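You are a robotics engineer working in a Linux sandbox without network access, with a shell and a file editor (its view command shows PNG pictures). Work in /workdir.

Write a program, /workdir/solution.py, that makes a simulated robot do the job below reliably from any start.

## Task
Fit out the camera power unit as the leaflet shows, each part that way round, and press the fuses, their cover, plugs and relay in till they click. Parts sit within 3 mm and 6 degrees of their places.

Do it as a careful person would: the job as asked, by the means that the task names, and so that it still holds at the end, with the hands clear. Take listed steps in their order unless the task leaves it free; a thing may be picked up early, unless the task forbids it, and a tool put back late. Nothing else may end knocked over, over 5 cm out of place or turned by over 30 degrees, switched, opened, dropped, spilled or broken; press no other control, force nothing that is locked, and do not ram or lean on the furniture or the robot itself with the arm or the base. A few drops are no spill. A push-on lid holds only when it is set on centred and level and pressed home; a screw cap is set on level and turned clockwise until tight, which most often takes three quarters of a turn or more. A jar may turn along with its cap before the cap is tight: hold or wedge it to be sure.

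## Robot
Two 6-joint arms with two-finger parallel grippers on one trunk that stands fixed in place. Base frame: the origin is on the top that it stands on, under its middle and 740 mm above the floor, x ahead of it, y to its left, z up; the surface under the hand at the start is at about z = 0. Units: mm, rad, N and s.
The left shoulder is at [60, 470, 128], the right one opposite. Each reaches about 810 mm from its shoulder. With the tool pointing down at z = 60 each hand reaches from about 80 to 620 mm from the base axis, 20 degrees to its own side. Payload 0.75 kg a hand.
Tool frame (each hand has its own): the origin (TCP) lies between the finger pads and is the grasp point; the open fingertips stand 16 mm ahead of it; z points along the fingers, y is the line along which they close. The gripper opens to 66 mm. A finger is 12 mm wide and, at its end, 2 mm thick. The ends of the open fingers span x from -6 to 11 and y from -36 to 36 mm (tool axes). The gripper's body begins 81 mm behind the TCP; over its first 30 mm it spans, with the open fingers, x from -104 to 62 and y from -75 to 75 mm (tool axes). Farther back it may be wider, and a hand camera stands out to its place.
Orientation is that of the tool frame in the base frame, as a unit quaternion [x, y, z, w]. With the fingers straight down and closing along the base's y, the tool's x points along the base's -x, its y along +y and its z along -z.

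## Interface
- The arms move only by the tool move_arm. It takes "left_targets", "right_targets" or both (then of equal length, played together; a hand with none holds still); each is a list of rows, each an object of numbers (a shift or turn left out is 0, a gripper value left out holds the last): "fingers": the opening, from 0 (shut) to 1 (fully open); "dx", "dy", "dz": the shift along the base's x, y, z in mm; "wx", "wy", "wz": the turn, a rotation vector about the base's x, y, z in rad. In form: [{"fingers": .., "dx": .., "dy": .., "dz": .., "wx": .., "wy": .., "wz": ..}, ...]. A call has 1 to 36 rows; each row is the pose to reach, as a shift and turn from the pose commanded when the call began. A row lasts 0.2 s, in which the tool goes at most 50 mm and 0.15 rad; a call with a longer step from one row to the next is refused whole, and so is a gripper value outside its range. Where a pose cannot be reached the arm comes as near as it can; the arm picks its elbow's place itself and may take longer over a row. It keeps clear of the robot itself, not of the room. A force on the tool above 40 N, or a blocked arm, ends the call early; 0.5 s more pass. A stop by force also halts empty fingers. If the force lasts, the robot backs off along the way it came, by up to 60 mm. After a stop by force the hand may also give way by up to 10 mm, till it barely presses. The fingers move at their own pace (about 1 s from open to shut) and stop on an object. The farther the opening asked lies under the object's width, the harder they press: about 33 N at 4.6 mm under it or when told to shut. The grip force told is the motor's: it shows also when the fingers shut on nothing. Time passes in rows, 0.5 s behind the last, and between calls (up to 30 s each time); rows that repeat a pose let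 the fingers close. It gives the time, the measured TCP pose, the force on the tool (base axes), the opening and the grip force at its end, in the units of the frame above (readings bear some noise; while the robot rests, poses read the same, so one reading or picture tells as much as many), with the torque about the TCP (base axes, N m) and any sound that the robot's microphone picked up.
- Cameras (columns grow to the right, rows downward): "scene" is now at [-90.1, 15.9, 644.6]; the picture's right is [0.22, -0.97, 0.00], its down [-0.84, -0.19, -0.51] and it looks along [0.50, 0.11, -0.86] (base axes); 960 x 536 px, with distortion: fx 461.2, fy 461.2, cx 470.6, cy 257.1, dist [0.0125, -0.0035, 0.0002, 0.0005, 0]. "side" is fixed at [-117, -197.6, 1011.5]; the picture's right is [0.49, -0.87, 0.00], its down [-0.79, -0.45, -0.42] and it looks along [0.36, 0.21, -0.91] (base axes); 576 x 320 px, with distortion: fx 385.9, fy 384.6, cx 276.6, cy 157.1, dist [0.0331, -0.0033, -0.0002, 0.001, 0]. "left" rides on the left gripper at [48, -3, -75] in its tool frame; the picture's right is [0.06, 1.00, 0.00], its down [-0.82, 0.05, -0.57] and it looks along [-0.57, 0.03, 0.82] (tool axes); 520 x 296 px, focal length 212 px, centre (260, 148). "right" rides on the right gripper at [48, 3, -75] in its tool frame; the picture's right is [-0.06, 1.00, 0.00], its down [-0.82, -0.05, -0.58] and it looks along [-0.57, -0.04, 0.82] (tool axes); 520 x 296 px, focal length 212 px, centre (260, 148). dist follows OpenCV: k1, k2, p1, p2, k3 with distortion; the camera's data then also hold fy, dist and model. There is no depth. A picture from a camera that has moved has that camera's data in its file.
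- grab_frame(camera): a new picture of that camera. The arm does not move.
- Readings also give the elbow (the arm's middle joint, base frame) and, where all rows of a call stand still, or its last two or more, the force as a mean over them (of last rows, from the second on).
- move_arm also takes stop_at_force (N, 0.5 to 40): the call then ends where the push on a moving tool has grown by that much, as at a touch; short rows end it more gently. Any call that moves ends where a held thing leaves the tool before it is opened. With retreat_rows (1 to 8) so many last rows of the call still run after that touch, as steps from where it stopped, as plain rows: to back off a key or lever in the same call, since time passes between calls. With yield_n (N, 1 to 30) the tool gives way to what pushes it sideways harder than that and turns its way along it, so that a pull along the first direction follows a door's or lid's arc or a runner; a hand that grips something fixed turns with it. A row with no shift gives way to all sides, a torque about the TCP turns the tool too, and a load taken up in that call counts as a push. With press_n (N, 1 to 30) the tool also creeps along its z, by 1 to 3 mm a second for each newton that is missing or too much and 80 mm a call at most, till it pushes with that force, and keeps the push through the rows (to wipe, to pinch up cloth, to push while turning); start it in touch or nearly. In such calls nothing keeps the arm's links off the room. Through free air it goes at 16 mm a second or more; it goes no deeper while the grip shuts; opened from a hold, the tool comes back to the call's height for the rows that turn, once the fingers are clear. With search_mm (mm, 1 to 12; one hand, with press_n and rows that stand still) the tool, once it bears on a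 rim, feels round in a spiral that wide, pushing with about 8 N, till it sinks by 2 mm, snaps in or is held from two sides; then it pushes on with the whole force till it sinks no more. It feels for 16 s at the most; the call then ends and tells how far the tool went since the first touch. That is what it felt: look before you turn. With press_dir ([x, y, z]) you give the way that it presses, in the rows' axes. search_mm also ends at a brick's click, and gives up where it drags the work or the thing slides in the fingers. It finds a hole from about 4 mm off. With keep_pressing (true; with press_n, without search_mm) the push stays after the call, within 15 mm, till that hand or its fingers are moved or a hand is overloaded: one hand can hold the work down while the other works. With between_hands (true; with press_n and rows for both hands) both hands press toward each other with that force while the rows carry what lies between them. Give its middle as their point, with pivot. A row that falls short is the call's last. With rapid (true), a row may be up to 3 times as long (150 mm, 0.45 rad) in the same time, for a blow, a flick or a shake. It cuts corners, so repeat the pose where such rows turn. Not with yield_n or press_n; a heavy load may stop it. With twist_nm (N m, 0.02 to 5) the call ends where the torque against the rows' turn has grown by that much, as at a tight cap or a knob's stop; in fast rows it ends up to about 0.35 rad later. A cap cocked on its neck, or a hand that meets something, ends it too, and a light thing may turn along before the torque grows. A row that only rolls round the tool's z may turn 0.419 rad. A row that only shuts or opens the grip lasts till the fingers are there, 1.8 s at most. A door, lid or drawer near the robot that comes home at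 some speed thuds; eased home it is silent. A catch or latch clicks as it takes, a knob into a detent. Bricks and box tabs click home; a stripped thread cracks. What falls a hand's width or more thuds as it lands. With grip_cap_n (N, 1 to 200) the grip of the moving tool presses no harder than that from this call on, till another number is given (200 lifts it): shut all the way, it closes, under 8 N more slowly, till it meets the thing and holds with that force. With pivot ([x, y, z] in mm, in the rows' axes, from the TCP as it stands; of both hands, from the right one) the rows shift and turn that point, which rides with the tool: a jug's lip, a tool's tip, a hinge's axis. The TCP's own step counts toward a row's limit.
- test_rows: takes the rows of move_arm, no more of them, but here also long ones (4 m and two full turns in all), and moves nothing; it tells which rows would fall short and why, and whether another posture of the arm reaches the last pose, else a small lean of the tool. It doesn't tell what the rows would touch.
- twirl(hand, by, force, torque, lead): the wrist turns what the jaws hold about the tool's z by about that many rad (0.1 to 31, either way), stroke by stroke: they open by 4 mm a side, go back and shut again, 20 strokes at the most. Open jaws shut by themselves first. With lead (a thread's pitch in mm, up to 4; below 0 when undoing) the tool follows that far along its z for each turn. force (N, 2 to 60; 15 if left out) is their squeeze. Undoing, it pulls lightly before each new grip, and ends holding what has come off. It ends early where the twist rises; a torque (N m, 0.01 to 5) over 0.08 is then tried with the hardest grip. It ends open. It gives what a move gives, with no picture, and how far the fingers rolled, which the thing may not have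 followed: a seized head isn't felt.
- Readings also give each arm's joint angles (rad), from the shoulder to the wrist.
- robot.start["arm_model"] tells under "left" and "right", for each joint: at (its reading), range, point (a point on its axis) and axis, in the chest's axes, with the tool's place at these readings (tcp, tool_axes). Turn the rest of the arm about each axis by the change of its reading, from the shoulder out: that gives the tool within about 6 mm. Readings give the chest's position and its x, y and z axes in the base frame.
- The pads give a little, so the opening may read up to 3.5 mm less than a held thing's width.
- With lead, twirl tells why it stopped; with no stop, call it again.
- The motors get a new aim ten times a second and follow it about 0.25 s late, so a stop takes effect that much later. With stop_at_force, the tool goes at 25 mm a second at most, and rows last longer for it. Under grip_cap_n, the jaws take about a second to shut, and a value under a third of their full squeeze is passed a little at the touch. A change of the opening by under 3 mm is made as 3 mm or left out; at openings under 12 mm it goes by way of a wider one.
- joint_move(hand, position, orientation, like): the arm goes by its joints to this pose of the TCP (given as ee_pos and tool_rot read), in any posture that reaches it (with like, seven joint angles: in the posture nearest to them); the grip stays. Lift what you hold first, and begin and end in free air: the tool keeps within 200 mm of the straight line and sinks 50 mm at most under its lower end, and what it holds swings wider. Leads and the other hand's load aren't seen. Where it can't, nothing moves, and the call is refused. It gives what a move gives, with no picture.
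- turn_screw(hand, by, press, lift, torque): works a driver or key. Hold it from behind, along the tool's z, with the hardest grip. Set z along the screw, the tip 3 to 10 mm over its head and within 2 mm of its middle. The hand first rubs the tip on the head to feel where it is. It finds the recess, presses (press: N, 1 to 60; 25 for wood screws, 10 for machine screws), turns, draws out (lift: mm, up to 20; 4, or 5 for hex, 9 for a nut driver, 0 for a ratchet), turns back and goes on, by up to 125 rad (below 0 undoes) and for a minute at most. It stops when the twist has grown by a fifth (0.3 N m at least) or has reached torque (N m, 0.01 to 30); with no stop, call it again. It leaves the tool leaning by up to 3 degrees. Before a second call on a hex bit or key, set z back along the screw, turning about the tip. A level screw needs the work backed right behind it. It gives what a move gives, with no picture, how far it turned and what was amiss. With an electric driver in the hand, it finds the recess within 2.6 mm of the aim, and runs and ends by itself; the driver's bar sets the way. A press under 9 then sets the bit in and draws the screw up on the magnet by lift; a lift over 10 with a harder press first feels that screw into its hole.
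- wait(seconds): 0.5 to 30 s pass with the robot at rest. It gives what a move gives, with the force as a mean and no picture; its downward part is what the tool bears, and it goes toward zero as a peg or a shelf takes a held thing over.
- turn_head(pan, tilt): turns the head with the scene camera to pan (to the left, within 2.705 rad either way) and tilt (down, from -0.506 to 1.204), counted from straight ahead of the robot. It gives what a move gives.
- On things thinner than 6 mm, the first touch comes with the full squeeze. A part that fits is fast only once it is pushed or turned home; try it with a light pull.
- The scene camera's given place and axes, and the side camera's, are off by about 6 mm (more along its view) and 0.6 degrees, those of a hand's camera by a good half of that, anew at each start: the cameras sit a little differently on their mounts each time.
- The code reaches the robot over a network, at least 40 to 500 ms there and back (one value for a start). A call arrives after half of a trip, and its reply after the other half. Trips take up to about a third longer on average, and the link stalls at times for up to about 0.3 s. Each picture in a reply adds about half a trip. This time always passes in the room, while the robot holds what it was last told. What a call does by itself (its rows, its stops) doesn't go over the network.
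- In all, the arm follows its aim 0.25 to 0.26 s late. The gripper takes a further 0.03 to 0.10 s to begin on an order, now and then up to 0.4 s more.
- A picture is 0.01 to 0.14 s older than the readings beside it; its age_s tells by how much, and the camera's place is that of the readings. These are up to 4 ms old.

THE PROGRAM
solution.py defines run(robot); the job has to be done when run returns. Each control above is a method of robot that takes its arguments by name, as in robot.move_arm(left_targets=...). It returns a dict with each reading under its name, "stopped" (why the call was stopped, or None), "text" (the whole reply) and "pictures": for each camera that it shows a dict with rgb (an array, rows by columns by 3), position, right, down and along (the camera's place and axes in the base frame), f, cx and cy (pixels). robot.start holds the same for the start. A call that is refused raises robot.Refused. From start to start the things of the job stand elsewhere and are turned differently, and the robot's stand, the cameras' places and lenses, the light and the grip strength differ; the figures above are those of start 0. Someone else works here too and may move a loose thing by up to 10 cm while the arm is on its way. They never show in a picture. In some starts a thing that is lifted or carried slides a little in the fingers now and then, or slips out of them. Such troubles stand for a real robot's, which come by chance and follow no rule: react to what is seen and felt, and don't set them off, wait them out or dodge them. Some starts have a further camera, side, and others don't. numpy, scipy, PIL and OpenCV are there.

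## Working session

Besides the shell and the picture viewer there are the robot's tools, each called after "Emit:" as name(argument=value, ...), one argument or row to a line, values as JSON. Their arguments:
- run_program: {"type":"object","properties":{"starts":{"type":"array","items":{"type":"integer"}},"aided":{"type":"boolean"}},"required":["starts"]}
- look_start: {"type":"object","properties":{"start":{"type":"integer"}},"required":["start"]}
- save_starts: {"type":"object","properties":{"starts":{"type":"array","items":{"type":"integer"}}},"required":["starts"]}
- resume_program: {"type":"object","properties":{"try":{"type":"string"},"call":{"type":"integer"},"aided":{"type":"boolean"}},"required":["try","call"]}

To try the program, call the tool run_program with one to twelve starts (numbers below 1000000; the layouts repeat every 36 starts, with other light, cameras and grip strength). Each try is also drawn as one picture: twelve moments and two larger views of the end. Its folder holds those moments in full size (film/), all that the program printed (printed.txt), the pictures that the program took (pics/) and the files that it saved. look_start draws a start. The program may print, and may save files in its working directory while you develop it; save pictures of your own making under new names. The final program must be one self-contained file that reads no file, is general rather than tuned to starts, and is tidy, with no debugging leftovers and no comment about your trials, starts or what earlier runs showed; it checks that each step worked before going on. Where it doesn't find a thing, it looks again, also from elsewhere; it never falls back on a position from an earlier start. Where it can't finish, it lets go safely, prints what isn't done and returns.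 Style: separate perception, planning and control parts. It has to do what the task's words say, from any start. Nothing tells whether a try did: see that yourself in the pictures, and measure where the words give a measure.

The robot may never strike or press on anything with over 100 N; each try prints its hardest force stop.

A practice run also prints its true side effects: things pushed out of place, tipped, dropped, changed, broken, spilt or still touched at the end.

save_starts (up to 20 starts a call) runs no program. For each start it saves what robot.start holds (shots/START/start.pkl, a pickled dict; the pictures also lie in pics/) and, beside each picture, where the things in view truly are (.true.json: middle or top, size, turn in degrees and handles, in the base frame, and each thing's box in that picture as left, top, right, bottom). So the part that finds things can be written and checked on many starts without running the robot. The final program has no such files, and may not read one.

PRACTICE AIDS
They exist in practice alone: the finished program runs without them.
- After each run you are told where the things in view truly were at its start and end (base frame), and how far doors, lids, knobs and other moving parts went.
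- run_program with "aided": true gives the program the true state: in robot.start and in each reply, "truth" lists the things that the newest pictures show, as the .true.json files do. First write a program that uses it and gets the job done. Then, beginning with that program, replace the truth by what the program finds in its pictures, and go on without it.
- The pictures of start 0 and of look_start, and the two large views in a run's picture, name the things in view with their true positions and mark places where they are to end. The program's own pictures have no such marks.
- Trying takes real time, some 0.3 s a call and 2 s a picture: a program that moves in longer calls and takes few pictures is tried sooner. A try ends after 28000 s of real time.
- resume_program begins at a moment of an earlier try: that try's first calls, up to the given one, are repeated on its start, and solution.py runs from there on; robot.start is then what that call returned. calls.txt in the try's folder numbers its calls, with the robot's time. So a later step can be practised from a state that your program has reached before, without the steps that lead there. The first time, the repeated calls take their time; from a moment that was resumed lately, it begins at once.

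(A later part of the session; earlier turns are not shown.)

Emit:
run_program(
  starts=[114,115,116,117,118,119,120,121],
  aided=true,
)

```text
start 114: the program ran to its end; ended at 3489 s after 1342 calls; force stops 0; side effects: none; picture: runs/039_start114/film.png
truly, at the start (base frame, mm): supply module middle [250.0, 323.0, 17.0], turned -51.0 degrees; backup battery middle [351.0, 295.0, 26.0], turned -85.0 degrees; purple fuse middle [82.0, -142.0, 3.0], turned -5.0 degrees; pink fuse middle [448.0, -43.0, 3.0], turned 28.0 degrees; orange fuse middle [463.0, -155.0, 3.0], turned 14.0 degrees; red fuse middle [413.0, -152.0, 3.0], turned 40.0 degrees; output plug middle [474.0, 49.0, 6.0], turned -15.0 degrees; output plug middle [371.0, -111.0, 6.0], turned 44.0 degrees; output plug middle [92.0, -246.0, 6.0], turned -101.0 degrees; output plug middle [174.0, -246.0, 6.0], turned 36.0 degrees; blue relay middle [100.0, 43.0, 14.0], turned 130.0 degrees; fuse cover middle [433.0, 457.0, 14.0], turned 14.0 degrees; fuse stand middle [278.0, -145.0, 8.0], turned -90.0 degrees; power unit chassis middle [313.0, 100.0, 11.0], turned -90.0 degrees; sensor board middle [296.0, -376.0, 23.0], turned -90.0 degrees; sealing ring middle [380.0, -376.0, 18.0], turned -90.0 degrees
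truly, at the end (base frame, mm): supply module middle [370.0, 160.0, 23.0], turned -90.0 degrees; backup battery middle [369.0, 40.0, 32.0], turned -90.0 degrees; purple fuse middle [297.0, 191.0, 22.0], turned -90.0 degrees; pink fuse middle [297.0, 157.0, 22.0], turned -90.0 degrees; orange fuse middle [297.0, 123.0, 22.0], turned -90.0 degrees; red fuse middle [297.0, 89.0, 22.0], turned -89.0 degrees; output plug middle [247.0, 191.0, 24.0], turned -90.0 degrees; output plug middle [224.0, 49.0, 16.0], turned 180.0 degrees; output plug middle [247.0, 89.0, 24.0], turned 90.0 degrees; output plug middle [247.0, 157.0, 24.0], turned 91.0 degrees; blue relay middle [284.0, 24.0, 31.0], turned 180.0 degrees; fuse cover middle [297.0, 140.0, 24.0], turned 90.0 degrees; power board middle [296.0, -464.0, 21.0], turned -90.0 degrees; diode ring middle [380.0, -464.0, 19.0], turned -90.0 degrees; sensor board middle [296.0, -376.0, 23.0], turned -90.0 degrees; ribbed parts board middle [338.0, -420.0, 8.0], turned -90.0 degrees
Not done: plug. The last trouble: test drop.

start 115: the program ran to its end; ended at 4217 s after 1475 calls; force stops 0; side effects: none; picture: runs/039_start115/film.png
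truly, at the start (base frame, mm): supply module middle [120.0, 273.0, 17.0], turned -107.0 degrees; backup battery middle [418.0, 314.0, 26.0], turned 23.0 degrees; purple fuse middle [318.0, -47.0, 3.0], turned -178.0 degrees; pink fuse middle [367.0, -101.0, 3.0], turned 95.0 degrees; orange fuse middle [191.0, -191.0, 3.0], turned 163.0 degrees; red fuse middle [192.0, -317.0, 3.0], turned -138.0 degrees; output plug middle [419.0, -73.0, 6.0], turned 25.0 degrees; output plug middle [371.0, -62.0, 6.0], turned -26.0 degrees; output plug middle [127.0, -70.0, 6.0], turned 47.0 degrees; output plug middle [265.0, -96.0, 12.0], turned 70.0 degrees; blue relay middle [132.0, -234.0, 14.0], turned -174.0 degrees; fuse cover middle [311.0, 426.0, 14.0], turned -41.0 degrees; fuse stand middle [258.0, -150.0, 8.0], turned -88.0 degrees; power unit chassis middle [313.0, 100.0, 11.0], turned -90.0 degrees; leaflet middle [637.0, 100.0, 133.0], turned -90.0 degrees; sealing ring middle [380.0, -376.0, 18.0], turned -90.0 degrees
truly, at the end (base frame, mm): supply module middle [368.0, 161.0, 23.0], turned -90.0 degrees; backup battery middle [369.0, 41.0, 32.0], turned -90.0 degrees; purple fuse middle [296.0, 191.0, 22.0], turned -90.0 degrees; pink fuse middle [227.0, 151.0, 12.0], turned 161.0 degrees; orange fuse middle [297.0, 123.0, 22.0], turned -89.0 degrees; red fuse middle [297.0, 89.0, 22.0], turned -89.0 degrees; output plug middle [246.0, 191.0, 24.0], turned 90.0 degrees; output plug middle [246.0, 157.0, 24.0], turned 91.0 degrees; output plug middle [247.0, 123.0, 24.0], turned 91.0 degrees; output plug middle [247.0, 89.0, 24.0], turned 91.0 degrees; blue relay middle [283.0, 24.0, 31.0], turned -180.0 degrees; fuse cover middle [296.0, 140.0, 24.0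], turned 90.0 degrees; power board middle [296.0, -464.0, 21.0], turned -90.0 degrees; diode ring middle [380.0, -464.0, 19.0], turned -90.0 degrees; sensor board middle [296.0, -376.0, 23.0], turned -90.0 degrees; ribbed parts board middle [338.0, -420.0, 8.0], turned -90.0 degrees
Not done: pink fuse. The last trouble: it is not in its seat.

start 116: the program ran to its end; ended at 2593 s after 991 calls; force stops 0; side effects: none; picture: runs/039_start116/film.png
truly, at the start (base frame, mm): supply module middle [174.0, 308.0, 17.0], turned 161.0 degrees; backup battery middle [255.0, 427.0, 26.0], turned -123.0 degrees; purple fuse middle [138.0, -20.0, 3.0], turned 97.0 degrees; pink fuse middle [305.0, -275.0, 3.0], turned -3.0 degrees; orange fuse middle [375.0, -215.0, 3.0], turned -73.0 degrees; red fuse middle [175.0, 37.0, 3.0], turned 43.0 degrees; output plug middle [188.0, -216.0, 6.0], turned -170.0 degrees; output plug middle [447.0, -66.0, 6.0], turned 94.0 degrees; output plug middle [455.0, -122.0, 6.0], turned -26.0 degrees; output plug middle [495.0, 87.0, 6.0], turned 19.0 degrees; blue relay middle [371.0, -296.0, 14.0], turned 68.0 degrees; fuse cover middle [478.0, 260.0, 14.0], turned 99.0 degrees; power unit chassis middle [313.0, 100.0, 11.0], turned -90.0 degrees; fuse stand middle [278.0, -145.0, 8.0], turned -90.0 degrees; leaflet middle [637.0, 100.0, 133.0], turned -90.0 degrees; sensor board middle [296.0, -376.0, 23.0], turned -90.0 degrees
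truly, at the end (base frame, mm): supply module middle [369.0, 161.0, 23.0], turned -90.0 degrees; backup battery middle [368.0, 41.0, 32.0], turned -90.0 degrees; purple fuse middle [297.0, 191.0, 22.0], turned -91.0 degrees; pink fuse middle [297.0, 157.0, 22.0], turned -91.0 degrees; orange fuse middle [297.0, 123.0, 22.0], turned -90.0 degrees; red fuse middle [297.0, 89.0, 22.0], turned -90.0 degrees; output plug middle [247.0, 191.0, 24.0], turned 89.0 degrees; output plug middle [247.0, 123.0, 24.0], turned 89.0 degrees; output plug middle [247.0, 157.0, 24.0], turned 89.0 degrees; output plug middle [247.0, 89.0, 24.0], turned 90.0 degrees; blue relay middle [283.0, 25.0, 31.0], turned 0.0 degrees; fuse cover middle [297.0, 140.0, 24.0], turned -90.0 degrees; power board middle [296.0, -464.0, 21.0], turned -90.0 degrees; diode ring middle [380.0, -464.0, 19.0], turned -90.0 degrees; sensor board middle [296.0, -376.0, 23.0], turned -90.0 degrees; ribbed parts board middle [338.0, -420.0, 8.0], turned -90.0 degrees
All parts are fitted.

start 117: the program ran to its end; ended at 3220 s after 1383 calls; force stops 0; side effects: none; picture: runs/039_start117/film.png
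truly, at the start (base frame, mm): supply module middle [132.0, 272.0, 17.0], turned -74.0 degrees; backup battery middle [378.0, 332.0, 26.0], turned -180.0 degrees; purple fuse middle [373.0, -152.0, 3.0], turned -23.0 degrees; pink fuse middle [156.0, -173.0, 3.0], turned -95.0 degrees; orange fuse middle [490.0, -11.0, 3.0], turned 116.0 degrees; red fuse middle [134.0, -241.0, 3.0], turned 64.0 degrees; output plug middle [100.0, -83.0, 6.0], turned 68.0 degrees; output plug middle [116.0, -168.0, 6.0], turned 129.0 degrees; output plug middle [418.0, -96.0, 6.0], turned 22.0 degrees; output plug middle [370.0, -64.0, 6.0], turned 119.0 degrees; blue relay middle [340.0, -300.0, 14.0], turned 82.0 degrees; fuse cover middle [474.0, 144.0, 14.0], turned 71.0 degrees; power unit chassis middle [313.0, 100.0, 11.0], turned -90.0 degrees; fuse stand middle [278.0, -145.0, 8.0], turned -90.0 degrees; sensor board middle [296.0, -376.0, 23.0], turned -90.0 degrees; sealing ring middle [380.0, -376.0, 18.0], turned -90.0 degrees
truly, at the end (base frame, mm): supply module middle [372.0, 160.0, 23.0], turned -91.0 degrees; backup battery middle [371.0, 40.0, 32.0], turned -91.0 degrees; purple fuse middle [301.0, 192.0, 22.0], turned 89.0 degrees; pink fuse middle [300.0, 158.0, 22.0], turned -91.0 degrees; orange fuse middle [300.0, 124.0, 22.0], turned -91.0 degrees; red fuse middle [299.0, 90.0, 22.0], turned 90.0 degrees; output plug middle [249.0, 91.0, 24.0], turned 88.0 degrees; output plug middle [251.0, 193.0, 24.0], turned -92.0 degrees; output plug middle [250.0, 159.0, 24.0], turned 89.0 degrees; output plug middle [250.0, 125.0, 24.0], turned 88.0 degrees; blue relay middle [284.0, 25.0, 31.0], turned -91.0 degrees; fuse cover middle [300.0, 141.0, 24.0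], turned -91.0 degrees; power board middle [296.0, -464.0, 21.0], turned -90.0 degrees; diode ring middle [380.0, -464.0, 19.0], turned -90.0 degrees; sensor board middle [296.0, -376.0, 23.0], turned -90.0 degrees; ribbed parts board middle [338.0, -420.0, 8.0], turned -90.0 degrees
All parts are fitted.

start 118: the program ran to its end; ended at 2063 s after 819 calls; force stops 0; side effects: none; picture: runs/039_start118/film.png
truly, at the start (base frame, mm): supply module middle [451.0, 348.0, 17.0], turned -28.0 degrees; backup battery middle [310.0, 335.0, 26.0], turned 116.0 degrees; purple fuse middle [382.0, -112.0, 3.0], turned 133.0 degrees; pink fuse middle [172.0, 77.0, 3.0], turned -143.0 degrees; orange fuse middle [500.0, 70.0, 3.0], turned 73.0 degrees; red fuse middle [95.0, -127.0, 3.0], turned 5.0 degrees; output plug middle [392.0, -65.0, 6.0], turned -136.0 degrees; output plug middle [109.0, 75.0, 6.0], turned 72.0 degrees; output plug middle [363.0, -238.0, 6.0], turned -9.0 degrees; output plug middle [83.0, -25.0, 6.0], turned 89.0 degrees; blue relay middle [477.0, 17.0, 14.0], turned 135.0 degrees; fuse cover middle [480.0, 197.0, 14.0], turned -104.0 degrees; power unit chassis middle [313.0, 100.0, 11.0], turned -90.0 degrees; fuse stand middle [278.0, -145.0, 8.0], turned -90.0 degrees; leaflet middle [637.0, 100.0, 133.0], turned -90.0 degrees; sealing ring middle [380.0, -376.0, 18.0], turned -90.0 degrees
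truly, at the end (base frame, mm): supply module middle [370.0, 160.0, 23.0], turned -90.0 degrees; backup battery middle [369.0, 40.0, 32.0], turned -90.0 degrees; purple fuse middle [298.0, 192.0, 22.0], turned -90.0 degrees; pink fuse middle [298.0, 158.0, 22.0], turned -90.0 degrees; orange fuse middle [298.0, 124.0, 22.0], turned -91.0 degrees; red fuse middle [297.0, 90.0, 22.0], turned -91.0 degrees; output plug middle [392.0, -65.0, 6.0], turned -136.0 degrees; output plug middle [109.0, 75.0, 6.0], turned 72.0 degrees; output plug middle [248.0, 192.0, 24.0], turned -90.0 degrees; output plug middle [83.0, -25.0, 6.0], turned 89.0 degrees; blue relay middle [477.0, 17.0, 14.0], turned 135.0 degrees; fuse cover middle [297.0, 141.0, 25.0], turned -90.0 degrees; power unit chassis middle [313.0, 101.0, 11.0], turned -90.0 degrees; power board middle [296.0, -464.0, 21.0], turned -90.0 degrees; diode ring middle [380.0, -464.0, 19.0], turned -90.0 degrees; sensor board middle [296.0, -376.0, 23.0], turned -90.0 degrees
Not done: fuse cover, plug, plug, plug, plug, relay. The last trouble: the arm has no free way.

start 119: the program ran to its end; ended at 2545 s after 929 calls; force stops 0; side effects: none; picture: runs/039_start119/film.png
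truly, at the start (base frame, mm): supply module middle [233.0, 350.0, 17.0], turned -120.0 degrees; backup battery middle [134.0, 157.0, 26.0], turned -129.0 degrees; purple fuse middle [87.0, 21.0, 3.0], turned 41.0 degrees; pink fuse middle [472.0, -4.0, 3.0], turned 114.0 degrees; orange fuse middle [277.0, -186.0, 9.0], turned -155.0 degrees; red fuse middle [399.0, -217.0, 3.0], turned -33.0 degrees; output plug middle [168.0, 7.0, 6.0], turned -111.0 degrees; output plug middle [74.0, -129.0, 6.0], turned 19.0 degrees; output plug middle [175.0, -96.0, 6.0], turned -123.0 degrees; output plug middle [444.0, -59.0, 6.0], turned 20.0 degrees; blue relay middle [278.0, -282.0, 14.0], turned -146.0 degrees; fuse cover middle [540.0, 360.0, 14.0], turned 163.0 degrees; fuse stand middle [278.0, -145.0, 8.0], turned -90.0 degrees; power unit chassis middle [313.0, 100.0, 11.0], turned -90.0 degrees; leaflet middle [613.0, 93.0, 133.0], turned -92.0 degrees; sealing ring middle [380.0, -376.0, 18.0], turned -90.0 degrees
truly, at the end (base frame, mm): supply module middle [370.0, 159.0, 23.0], turned -90.0 degrees; backup battery middle [368.0, 39.0, 32.0], turned -90.0 degrees; purple fuse middle [297.0, 191.0, 22.0], turned -90.0 degrees; pink fuse middle [297.0, 157.0, 22.0], turned -88.0 degrees; orange fuse middle [297.0, 123.0, 22.0], turned -91.0 degrees; red fuse middle [297.0, 89.0, 22.0], turned 90.0 degrees; output plug middle [247.0, 157.0, 24.0], turned 89.0 degrees; output plug middle [247.0, 89.0, 24.0], turned 90.0 degrees; output plug middle [247.0, 123.0, 24.0], turned 89.0 degrees; output plug middle [247.0, 191.0, 24.0], turned 90.0 degrees; blue relay middle [283.0, 24.0, 31.0], turned 180.0 degrees; fuse cover middle [297.0, 140.0, 24.0], turned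 -90.0 degrees; power board middle [296.0, -464.0, 21.0], turned -90.0 degrees; diode ring middle [380.0, -464.0, 19.0], turned -90.0 degrees; sensor board middle [296.0, -376.0, 23.0], turned -90.0 degrees; ribbed parts board middle [338.0, -420.0, 8.0], turned -90.0 degrees
All parts are fitted.

start 120: the program ran to its end; ended at 2216 s after 1000 calls; force stops 0; side effects: none; picture: runs/039_start120/film.png
truly, at the start (base frame, mm): supply module middle [113.0, 267.0, 17.0], turned 62.0 degrees; backup battery middle [335.0, 313.0, 26.0], turned -82.0 degrees; purple fuse middle [299.0, -64.0, 9.0], turned 26.0 degrees; pink fuse middle [156.0, 148.0, 3.0], turned 86.0 degrees; orange fuse middle [88.0, -131.0, 3.0], turned -118.0 degrees; red fuse middle [461.0, 121.0, 3.0], turned -90.0 degrees; output plug middle [151.0, 3.0, 6.0], turned 27.0 degrees; output plug middle [456.0, -108.0, 6.0], turned -168.0 degrees; output plug middle [118.0, -291.0, 6.0], turned 155.0 degrees; output plug middle [550.0, -158.0, 6.0], turned -7.0 degrees; blue relay middle [483.0, 54.0, 14.0], turned -15.0 degrees; fuse cover middle [443.0, 358.0, 14.0], turned -129.0 degrees; fuse stand middle [307.0, -134.0, 8.0], turned -77.0 degrees; power unit chassis middle [313.0, 100.0, 11.0], turned -90.0 degrees; sealing ring middle [380.0, -376.0, 18.0], turned -90.0 degrees; sensor board middle [296.0, -376.0, 23.0], turned -90.0 degrees
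truly, at the end (base frame, mm): supply module middle [369.0, 160.0, 23.0], turned -90.0 degrees; backup battery middle [369.0, 41.0, 32.0], turned -90.0 degrees; purple fuse middle [297.0, 191.0, 22.0], turned -90.0 degrees; pink fuse middle [297.0, 157.0, 22.0], turned 91.0 degrees; orange fuse middle [297.0, 123.0, 22.0], turned -90.0 degrees; red fuse middle [297.0, 89.0, 22.0], turned 90.0 degrees; output plug middle [247.0, 157.0, 24.0], turned 90.0 degrees; output plug middle [247.0, 191.0, 24.0], turned 90.0 degrees; output plug middle [247.0, 89.0, 24.0], turned 90.0 degrees; output plug middle [247.0, 123.0, 24.0], turned 90.0 degrees; blue relay middle [283.0, 24.0, 31.0], turned 89.0 degrees; fuse cover middle [297.0, 140.0, 24.0], turned 90.0 degrees; power board middle [296.0, -464.0, 21.0], turned -90.0 degrees; diode ring middle [380.0, -464.0, 19.0], turned -90.0 degrees; sensor board middle [296.0, -376.0, 23.0], turned -90.0 degrees; ribbed parts board middle [338.0, -420.0, 8.0], turned -90.0 degrees
All parts are fitted.

start 121: the program ran to its end; ended at 3081 s after 1208 calls; force stops 0; side effects: none; picture: runs/039_start121/film.png
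truly, at the start (base frame, mm): supply module middle [45.0, 310.0, 17.0], turned -86.0 degrees; backup battery middle [272.0, 303.0, 26.0], turned -18.0 degrees; purple fuse middle [160.0, -237.0, 3.0], turned 150.0 degrees; pink fuse middle [210.0, -183.0, 3.0], turned 90.0 degrees; orange fuse middle [138.0, -32.0, 3.0], turned -165.0 degrees; red fuse middle [220.0, -134.0, 3.0], turned 26.0 degrees; output plug middle [158.0, 13.0, 6.0], turned -115.0 degrees; output plug middle [443.0, 9.0, 6.0], turned 27.0 degrees; output plug middle [80.0, -72.0, 6.0], turned 43.0 degrees; output plug middle [381.0, -59.0, 9.0], turned 69.0 degrees; blue relay middle [374.0, 278.0, 14.0], turned -84.0 degrees; fuse cover middle [412.0, 380.0, 14.0], turned -157.0 degrees; fuse stand middle [315.0, -131.0, 8.0], turned -92.0 degrees; power unit chassis middle [313.0, 100.0, 11.0], turned -90.0 degrees; leaflet middle [591.0, 96.0, 133.0], turned -88.0 degrees; sensor board middle [296.0, -376.0, 23.0], turned -90.0 degrees
truly, at the end (base frame, mm): supply module middle [369.0, 162.0, 23.0], turned -90.0 degrees; backup battery middle [369.0, 41.0, 32.0], turned -90.0 degrees; purple fuse middle [297.0, 192.0, 22.0], turned -90.0 degrees; pink fuse middle [297.0, 158.0, 22.0], turned 92.0 degrees; orange fuse middle [297.0, 124.0, 22.0], turned -91.0 degrees; red fuse middle [297.0, 90.0, 22.0], turned -90.0 degrees; output plug middle [247.0, 192.0, 24.0], turned -91.0 degrees; output plug middle [247.0, 124.0, 24.0], turned 89.0 degrees; output plug middle [223.0, 120.0, 17.0], turned -180.0 degrees; output plug middle [247.0, 90.0, 24.0], turned -89.0 degrees; blue relay middle [284.0, 25.0, 31.0], turned -180.0 degrees; fuse cover middle [297.0, 141.0, 24.0], turned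 -90.0 degrees; power board middle [296.0, -464.0, 21.0], turned -90.0 degrees; diode ring middle [380.0, -464.0, 19.0], turned -90.0 degrees; sensor board middle [296.0, -376.0, 23.0], turned -90.0 degrees; ribbed parts board middle [338.0, -420.0, 8.0], turned -90.0 degrees
All parts are fitted.
```

```bash
cd /workdir; ls; ls runs | tail -20; wc -l src/*.py; cat dev/sw.sh; cat dev/tr.sh; cat dev/e32.py
```

```text
build.py
dev
layouts.txt
pics
runs
shots
solution.py
src
start0
truthlib.py
view
037_start103
037_start104
037_start105
037_start106
037_start107
037_start108
037_start109
037_start110
037_start111
037_start112
037_start113
038_start103
039_start114
039_start115
039_start116
039_start117
039_start118
039_start119
039_start120
039_start121
    92 src/10_geometry.py
    98 src/20_kinematics.py
   248 src/30_shapes.py
   262 src/40_vision.py
    96 src/42_hand.py
   131 src/44_parts.py
   136 src/45_fallen.py
   239 src/46_survey.py
   135 src/48_scene.py
   205 src/50_planning.py
   271 src/52_grips.py
   274 src/60_control.py
   444 src/70_job.py
  2631 total
#!/bin/bash
for d in runs/$1_*; do echo "== $d"; dev/tr.sh $d 1 4000 ${2:-130} | grep 'TROUBLE\|DROP\|FAILED\|SLID\|LOOSE\|VERDICT\|stopped in\| lost\|shove \|pop' | grep -v 'since the first touch'; done
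#!/bin/bash
# tr.sh dir [from-line] [lines] [width]
tail -n +${2:-1} $1/trace.txt | head -n ${3:-1000} | sed 's/np.float64//g; s/  */ /g; s/\[ /[/g; s/ \]/]/g; s/-0\.\([] ]\)/0\1/g; s/\([0-9]\)\.\([] ]\)/\1\2/g' | cut -c1-${4:-190}
import os
_S=int(os.getcwd().split('_start')[-1])
def run(robot):
    robot=Counted(robot); job=resumed(Job(robot)); rng=np.random.default_rng(_S+1000); sc=job.scene
    real=job.insert; todo={p for p in sc.parts if rng.random()<(0.8 if not p.kind.small else 0.45)}
    def drop():
        hold=job.hold; part=hold.part; arm=job.left; pl=job.cell.planners['left']; C=sc.chassis.pose
        if part not in todo: return real()
        todo.discard(part)
        way=best_seat(pl,part,C,hold.tool,hold.grip.width)[0] or 0
        goal=shift(z=part.kind.rim+14)@seats_of(part,C)[way]@hold.tool
        balls=np.vstack([hand_balls(arm.gap),load_balls(part.shape,hold.tool)])
        path=pl.route(arm.q,goal,balls,12,24,[part]) or []
        cs=[apply(arm.kinematics.true_pose(q)@inverse(hold.tool),part.shape.centre) for q in path]
        ok=[i for i,c in enumerate(cs) if np.all(abs(apply(inverse(C),c)[:2])<(105,130))]
        if not ok: return real()
        i=rng.choice(ok); arm.follow(path[:i+1]); job.cell.ways_back.clear()
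        arm.set_gap(min(66,hold.grip.width+14)); trace('DROP',part.kind.name,apply(inverse(C),cs[i]))
        raise Trouble('test drop')
    job.insert=drop
    try:
        for part in sc.parts:
            if not job.attempt(job.fit,part): trace('FAILED',part.kind.name); job.get_clear()
    finally:
        job.finish(); judge(robot)
```

```bash
cd /workdir; cat src/70_job.py
```

```text
# ======================================================================================
# The job
# ======================================================================================

ATTEMPTS = 12


class Job:
    """Takes the leaflet's steps in their order, and checks each before the next."""

    def __init__(self, robot):
        self.scene = Scene()
        self.cell = Cell(robot, self.scene)
        self.left, self.hold, self.trouble = self.cell.arms["left"], None, None

    def run(self):
        for parts in (self.scene.parts[:self.scene.parts.index(self.scene.cover)], self.scene.parts):
            for _ in range(3):
                if not all(part.done or self.attempt(self.fit, part) for part in parts):
                    return
                for part in self.scene.within_reach():
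                    self.attempt(self.check, part)
                if all(part.done for part in parts):
                    break
            else:
                return

    def attempt(self, step, *arguments):
        """Takes a step till it works. Whatever goes wrong, the hands are first freed and the table is looked at anew."""
        for earlier in range(ATTEMPTS):
            try:
                if earlier:
                    self.get_clear()
                    self.cell.survey()
                step(*arguments)
                return True
            except Exception as trouble:
                self.trouble = trouble
                trace("TROUBLE", trouble if isinstance(trouble, Trouble) else "CRASH " + __import__("traceback").format_exc())  #dev
        return False

    def finish(self):
        missing = ", ".join(part.kind.name for part in self.scene.parts if not part.done)
        print(f"Not done: {missing}. The last trouble: {self.trouble}." if missing else "All parts are fitted.")
        self.attempt(self.get_clear)
        for side in self.cell.arms:
            self.attempt(self.cell.park, side)

    def get_clear(self):
        """After trouble: lays down what is held, and takes the hands out of touch."""
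        for _ in range(2):
            with suppress(Trouble, self.cell.robot.Refused):
                self.lay_aside()
        if self.hold is not None:
            part = self.hold.part
            part.pose, part.tumbled = self.hold.pose, True
            part.last_seen = part.centre
            part.seated = np.linalg.norm((part.centre - apply(self.scene.chassis.pose @ part.seat, part.shape.centre))[:2]) < 8
            trace("  lost", part.centre, part.seated)  #dev
            self.let_go()
        for arm in self.cell.arms.values():
            if arm.pose[2, 3] < 70:
                arm.rise(70 - arm.pose[2, 3])

    def lay_aside(self):
        hold = self.hold
        if hold is not None and not self.hear(hold.part) and hold.arm.set_gap(0) and hold.arm.gap > 2:
            hold.part.tumbled |= hold.part.kind.thin or hold.loose
            hold.arm.rise(max(5.0, 45 - hold.pose[2, 3]))
            self.put(spare_place(self.cell.planners[hold.arm.side], hold.part, hold.origin, hold.tool, hold.grip.width))

    def fit(self, part):
        checkpoint("fit " + part.kind.name, self)  #dev
        if not part.seated:
            self.find(part)
            for _ in range(5):
                move = self.choose(part)
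                if move is None:
                    break
                if isinstance(move, Shove):
                    self.shove(part, move)
                    continue
                self.pick(part, move)
                if move.place is None:
                    self.insert()
                    break
                self.put(move.place)
            else:
                raise Trouble("it can't be brought into a hold that fits")
        self.secure(part)

    def check(self, part):
        checkpoint("check " + part.kind.name, self)  #dev
        if part.seated:
            self.secure(part)

    # Finding

    def find(self, part):
        """Gets a rough pose of the part: from the head, else by going over the table with the hands."""
        for pan in (0.1, 0.45, -0.25):
            self.cell.survey(pan)
            if self.scene.chassis.pose is not None:
                break
        else:
            raise Trouble("the chassis is not in sight")
        self.cell.calibrate("left")
        for place in self.hiding_places(part) if part.pose is None else ():
            side = "left" if place[1] > -80 else "right"
            self.cell.calibrate(side)
            try:
                picture = self.cell.view(side, place, 230)
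            except Trouble:
                continue
            keep("search " + part.kind.name, picture)  #dev
            self.scene.seek(part, picture)
            if part.pose is not None:
                return self.scene.note_clutter()
        if part.pose is None:
            self.scene.missed.clear()
            part.tumbled = True
            raise Trouble("it is nowhere to be seen")

    def hiding_places(self, part):
        places = [] if part.last_seen is None else [part.last_seen]
        places += [thing.centre for thing in self.scene.clutter if thing.shape.size.max() < 160]
        places += [thing.centre for thing in self.scene.stand()] + [self.scene.chassis.centre]
        rows = [(x, y, 0) for row, y in enumerate(range(540, -400, -170)) for x in (110, 280, 450)[::(-1) ** row]]
        return [np.r_[place[:2], 10.0] for place in places + rows]

    def choose(self, part):
        """Measures the part with the hand that is to take it, and plans that move; None if it turns out to be in its seat."""
        side = "left" if part.centre[1] > -40 or any(self.handling(part).picks("left")) else "right"
        self.locate(side, part)
        for seat in seats_of(part, np.eye(4)):
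            off = step_between(self.scene.chassis.pose @ seat, part.pose)
            if np.linalg.norm(off[:2]) < 2.5 and off[2] < part.kind.rim - 2 and np.linalg.norm(off[3:]) < 10 * DEG:
                part.seat, part.seated = seat, True
                return None
        move = self.handling(part).next_move(["left", "right"])
        if move is not None and move.side != side:
            self.locate(move.side, part)
            move = self.handling(part).next_move([move.side])
        if move is None or len(part.failed_picks) > 1:
            move = self.handling(part).best_shove() or move
        if move is None:
            raise Trouble("there is no way to take it")
        return move

    def handling(self, part):
        return Handling(self.cell.planners, part, self.scene.chassis.pose)

    def locate(self, side, part):
        """Measures a part's pose from two sides, and from a third where it has tumbled or doesn't show clearly."""
        self.cell.calibrate(side)
        kind, pictures, pose, clear = part.kind, [], None, False
        while len(pictures) < 3 and not clear:
            pictures.append(self.cell.view(side, part.centre, 145 if kind.small else 205, pictures, [part]))
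            if len(pictures) > 1 and not part.tumbled:
                pose, clear = recognise(pictures, part)
        if pose is None:
            pose = recognise_fallen(pictures, part, self.scene.backdrop(part))
            part.tumbled |= pose is not None
        for picture in pictures: keep("look " + kind.name, picture, [(kind.name, part.pose if pose is None else pose)])  #dev
        if pose is None:
            self.scene.missed.append((kind, part.centre))
            part.tumbled |= sum(other is kind for other, _ in self.scene.missed) > 1
            raise Trouble("it is not where it seemed to be")
        if kind.hollow and pose[:3, 2] @ part.laid[:3, 2] < 0:
            pose = pose @ half_turn(part.shape, 0)
        part.pose, part.last_seen = pose, apply(pose, part.shape.centre)
        if part.tumbled and part.doubt:
            self.scene.note_clutter()
        part.doubt = 0.0
        self.scene.sight_neighbours(pictures, part)

    # Taking and laying down

    def pick(self, part, move):
        arm, grip, shape = self.cell.arms[move.side], move.grip, part.kind.fine
        trace("pick", part.kind.name, move.side, "cost", move.cost, "gap", move.gap, "depth", grip.depth, "width", grip.width, (part.pose @ grip.pose)[:3, 2], "staged" if move.place is not None else "")  #dev
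        away = part.pose[:3, :3] @ upward(part.pose)
        part.failed_picks.append(part.pose @ grip.pose)
        self.cell.travel(move.side, shift(*(grip.depth + 14) * away) @ part.pose @ grip.pose, move.gap)
        picture = arm.look()
        fit = fit_closely(picture, shape, part.pose, [1.5, 1.5, 0.3], 0.015, picture.pose[:3, :3])
        trace("  above", fit.share, step_between(part.pose, fit.pose) * D, "ev", evidence(picture, shape, fit.pose))  #dev
        keep("above " + part.kind.name, picture, [(part.kind.name, fit.pose)])  #dev
        if evidence(picture, shape, fit.pose) < (0.18 if part.tumbled else 0.3):
            raise Trouble("it is no longer there")
        part.pose, goal = fit.pose, fit.pose @ grip.pose
        for height in (grip.depth + 3, 2.5, -0.7, -1.2, -2.0):
            if not arm.move(shift(*height * away) @ goal, 6, free=height > 0):
                raise Trouble("the hand met something on its way down")
            short = step_between(goal, arm.pose)[:3] @ away
            blocked = short > max(height + 3.5, 0.7 * grip.depth) and arm.force[2] > 10
            if blocked or (height < 0 and short < 0.2 * grip.depth):
                break
        off = step_between(np.eye(4), inverse(goal) @ arm.pose)
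        trace("  down", height, step_between(goal, arm.pose) * D, arm.force)  #dev
        if short > 0.7 * grip.depth:
            raise Trouble("the fingers do not get down beside it")
        grasp = grip.pose @ shift(off[0], 0, off[2]) @ turn(1, off[4])
        self.hold = hold = Hold(arm, part, grip, part.pose, grasp, grasp)
        arm.set_gap(0)
        trace("  shut", arm.gap, step_between(goal, arm.pose) * D)  #dev
        if not hold.firm():
            self.let_go()
            raise Trouble("the fingers did not shut on it as they should")
        part.failed_picks.clear()
        arm.move(shift(z=22) @ goal, 6)
        self.hear(part)
        part.seated = part.clicked = False
        self.regard(1.0)
        hold.grasp = hold.tool

    def shove(self, part, shove):
        """Pushes the part along, for as far as it goes lightly."""
        self.cell.calibrate(shove.side)
        arm, start, way = self.cell.arms[shove.side], shove.start, unit(shove.step)
        lift = apply(part.pose, part.shape.corners)[:, 2].max() - apply(start, TIP)[2] + 12
        trace("shove", part.kind.name, shove.side, shove.step, "cost", shove.cost, start[:3, 2])  #dev
        self.cell.travel(shove.side, shift(z=lift) @ start, 0.0)
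        part.failed_picks.clear()
        drags = []
        for step in [(0, 0, lift - 9), (0, 0, 2), *np.linspace(0, shove.step, int(np.linalg.norm(shove.step) / 12) + 2)]:
            went = arm.move(shift(*step) @ start, 5, free=step[2] > 0)
            drags += [-arm.force @ way] * bool(step @ way > 0)
            trace("  shoved", step, step_between(shift(*step) @ start, arm.pose) * D, arm.force)  #dev
            if not went or np.linalg.norm((shift(*step) @ start - arm.pose)[:3, 3]) > 6 or (drags and drags[-1] > drags[0] + 6):
                break
        part.pose = shift(*way * max(0.0, (arm.pose - start)[:3, 3] @ way - SHOVE_START)) @ part.pose
        part.last_seen, part.tumbled = part.centre, True
        arm.move(shift(*-SHOVE_START * way) @ arm.pose, 5, free=False)
        arm.rise(lift + 10, 6)

    def regard(self, doubt):
        """Looks at the held part and notes how it sits in the fingers; gives the picture."""
        hold = self.hold
        if not hold.firm():
            raise Trouble("it has slipped out")
        picture = hold.arm.look(hold.grip.width + 2.5)
        downs = np.unique([[0, 0, -1], (-hold.pose[:3, :3] @ hold.origin[2, :3]).round(1)], axis=0)
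        slides = [down * length for down in downs for length in np.arange(3, hold.grip.depth + 5, 2.5)]
        score, hold.part.pose = fit_held(picture, hold.arm.pose, hold.part.kind.fine, hold.grasp, doubt, slides)
        hold.tool = inverse(hold.part.pose) @ hold.arm.pose
        slid = np.linalg.norm(apply(inverse(hold.tool) - inverse(hold.grasp), hold.part.shape.centre)) > 3.5
        hold.loose |= score < (0.25 if not slid else 1.0 if hold.part.kind.small else 0.45)
        trace("  held", hold.arm.gap, "SLID" if slid else "LOOSE" if hold.loose else "", step_between(inverse(hold.grasp), inverse(hold.tool)) * D, "ev", score)  #dev
        keep("held " + hold.part.kind.name, picture, [(hold.part.kind.name, hold.part.pose)], tool=hold.arm.pose, gap=hold.arm.gap, grasp=hold.grasp, doubt=doubt, chassis=self.scene.chassis.pose)  #dev
        if slid:
            hold.grasp = hold.tool
        return picture

    def put(self, place):
        hold = self.hold
        self.cell.travel(hold.arm.side, shift(z=14) @ place @ hold.tool, None, hold)
        self.regard(0.7)
        for height in (3, -0.7):
            hold.arm.move(shift(z=height) @ place @ hold.tool, 5, free=height > 0)
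        hold.part.pose = hold.part.laid = place
        hold.part.last_seen = hold.part.centre
        self.let_go()

    def let_go(self):
        hold, self.hold = self.hold, None
        top = apply(hold.pose, hold.part.shape.corners)[:, 2].max()
        hold.arm.set_gap(min(FULL_GAP, max(hold.arm.gap, hold.grip.width) + 9))
        hold.arm.rise(max(0.0, top - apply(hold.arm.pose, TIP_CORNERS)[:, 2].min()) + 18, 6)

    # Fitting

    def insert(self):
        """Sets the held part into its seat, and lets it go once it is caught there."""
        hold, arm, chassis = self.hold, self.left, self.scene.chassis
        part, kind = hold.part, hold.part.kind
        way = best_seat(self.cell.planners["left"], part, chassis.pose, hold.tool, hold.grip.width)[0]
        if way is None:
            raise Trouble("held like this, it does not go into its seat")
        part.seat = seats_of(part, np.eye(4))[way]

        def goal(height):
            return shift(z=height) @ chassis.pose @ part.seat @ hold.tool

        def aim_anew():
            if not self.scene.sight_chassis(self.regard(0.5)):
                raise Trouble("the chassis is not where it was")
            trace("  off seat", off() * D, arm.force, truth_note(self, part))  #dev

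        def off():
            return step_between(goal(0), arm.pose)

        def caught():
            over = np.linalg.norm(off()[:2]) < (3 if kind.thin else 6)
            return off()[2] < kind.rim if self.hear(part) else -6 < off()[2] < kind.catch and over

        def hover(height):
            if not arm.move(goal(kind.rim + height), 4) or off()[2] > kind.rim + height + 6:
                blocked()

        def blocked():
            if kind.hollow and part.tumbled:
                hold.take_as_upside_down()
            raise Trouble("something is in its way")

        def lower():
            for height in (3, 2, 1, 0.5):
                hover(height)
                if np.linalg.norm(off()[:2]) < 0.6 or off()[2] > kind.rim + height + 3:
                    break
            trace("  lined up", height, off() * D)  #dev
            for height in np.arange(kind.rim - 2, kind.entry - (0.5 if kind.thin else 3), -2.5):
                if not arm.move(goal(height), 3, free=False) or off()[2] > height + 3.5:
                    break
            trace("  lowered", height, off() * D, arm.force)  #dev
            if kind.hollow and off()[2] > kind.rim + 6:
                blocked()
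            if not kind.thin and not caught() and off()[2] < kind.rim + 4:
                arm.feel_in(10 if kind.clicks else 6)
            if kind.clicks and not self.hear(part) and off()[2] < kind.rim - 1.5:
                self.bear_down(part, goal(0), 16, -1 if kind.thin else -3, 1.6 if kind.thin else 4.0)

        self.cell.travel("left", goal(kind.rim + 14), None, hold)
        checkpoint("insert " + kind.name, self)  #dev
        for step in (lambda: hover(6), lower, lambda: arm.rise(kind.rim + 12 - off()[2], 4)) * 4:
            aim_anew()
            if caught():
                arm.push(arm.pose, 3)
                part.seated = True
                return self.let_go()
            if hold.loose:
                raise Trouble("it has moved in the fingers")
            step()
        raise Trouble("it does not find its way into its seat")

    def hear(self, part):
        """Whether the part at hand has clicked in. After a pop no part is trusted to be fast."""
        while self.left.sounds:
            sound = self.left.sounds.pop(0)
            for other in self.scene.within_reach() if sound == "pop" else ():
                other.clicked = False
            part.clicked |= sound == "snap"
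        return part.clicked

    def bear_down(self, part, goal, most, lowest, aside):
        """Pushes harder and harder, up to this force, till the part clicks or the tool gets this far under or off its goal."""
        arm, clicked, lean = self.left, self.hear(part), np.zeros(2)
        off = step_between(goal, arm.pose)
        for force in range(6, most + 1, 5):
            going = arm.push(shift(*lean, max(0.0, off[2])) @ goal, force)
            off = step_between(goal, arm.pose)
            trace("  push", force, off * D, arm.force, lean)  #dev
            astray = off[2] < lowest or (force > 6 and np.linalg.norm(off[:2]) > aside)
            if astray or not going or np.linalg.norm(arm.force) > 32 or (force > 6 and self.hear(part) > clicked):
                break
            lean = np.clip(lean - 0.5 * off[:2], -3, 3)

    def inspect(self, part):
        """Measures a part in the chassis; gives its step from its seat, or None if it doesn't show there."""
        picture = self.left.look()
        if not self.scene.sight_chassis(picture):
            raise Trouble("the chassis is not where it was")
        seat, shape = self.scene.chassis.pose @ part.seat, part.kind.fine
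        picture = picture.without([other for other in self.scene.within_reach() if hides(other, part, picture)])
        poses = [fit_closely(picture, shape, shift(z=height) @ seat, [1, 1, 3], 0.03).pose for height in (0, 3, 6, 9)]
        scores = [evidence(picture, shape, pose) for pose in poses]
        part.pose = poses[int(np.argmax(scores))]
        if part.kind.thin and not self.hear(part):
            part.pose = fit_rocked(picture, shape, seat, part.pose)
        trace("  inspect", part.kind.name, step_between(seat, part.pose) * D, "ev", (100 * np.array(scores)).astype(int), truth_note(self, part))  #dev
        keep("inspect " + part.kind.name, picture, [(part.kind.name, part.pose), ("chassis", self.scene.chassis.pose)])  #dev
        plain = clearness(picture, shape, part.pose) > 0.7 if part.kind.small else marks_show(picture, shape, part.pose)
        shows = (plain or self.hear(part)) and evidence(picture, shape, part.pose) > 0.35
        return step_between(seat, part.pose) if shows else None

    def secure(self, part):
        """Checks a part that was let go in its seat, and presses it till it is fast; takes it out again if it won't be.

        Its height is taken from a picture and, after a press, from where the fingertips met it.
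        """
        seat, kind, felt = self.scene.chassis.pose @ part.seat, part.kind, np.inf
        tool, gap = pressing_tool(self.cell.planners["left"], part, seat, self.left.q)
        self.cell.travel("left", shift(z=26 if kind.clicks else 45) @ seat @ tool, FULL_GAP)
        for presses in range(4):
            off, clicked = self.inspect(part), self.hear(part)
            if sum((off is not None, clicked, -3.5 < felt < 1.0)) <= (felt < -3.5):
                part.seated = part.clicked = part.done = False
                part.tumbled, part.last_seen = True, part.centre
                raise Trouble("it is not in its seat")
            low, off = off is not None and off[2] < 2.8, np.zeros(6) if off is None else off
            tilt = 0.0 if clicked else np.linalg.norm(off[3:5])
            if not kind.clicks:
                home, forces = low or felt < 2.5, (6,)
            elif clicked:
                home, forces = felt < 1.8 or (low and (presses or part.done)), (11, 11, 26)
            else:
                home, forces = presses > 1 and felt < 1.0 and np.linalg.norm(off[:2]) < 2 and tilt < 5 * DEG, (26, 26)
            if home:
                part.clicked, part.done = kind.clicks, True
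                return
            if tilt > 11 * DEG or presses >= len(forces):
                break
            felt = self.press(part, tool, gap, max(0.0, off[2]), forces[presses])
        part.done = False
        self.refit(part)

    def press(self, part, tool, gap, above, force):
        """Presses on a part's top with the fingertips; gives how far above its seat they found it."""
        arm, goal, before = self.left, self.scene.chassis.pose @ part.seat @ tool, self.left.pose[2, 3]
        arm.move(shift(z=above + 12) @ goal, 6)
        arm.set_gap(gap)
        for height in (above + 6, above + 2, above):
            arm.move(shift(z=height) @ goal, 4, free=height > above)
        self.bear_down(part, goal, force, -4, 4.0)
        felt = step_between(goal, arm.pose)[2]
        arm.rise(before - arm.pose[2, 3], 6)
        arm.set_gap(FULL_GAP)
        return felt

    def refit(self, part):
        """Lifts a part that sits badly, and sets it in once more."""
        move = self.handling(part).fitting_move()
        if move is not None:
            self.pick(part, move)
            self.insert()
        raise Trouble("it did not sit right")


def hides(other, part, picture):
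    """Whether one part stands between the camera and another."""
    eye = picture.pose[:3, 3]
    rays = (apply(part.pose, part.shape.corners) - eye) @ other.pose[:3, :3]
    return other is not part and (other.shape.cast(apply(inverse(other.pose), eye), rays)[0] < 1).any()


def run(robot):
    robot = Counted(robot)  #dev
    job = Job(robot)
    job = resumed(job)  #dev
    job.run()
    job.finish()
    judge(robot)  #dev
```

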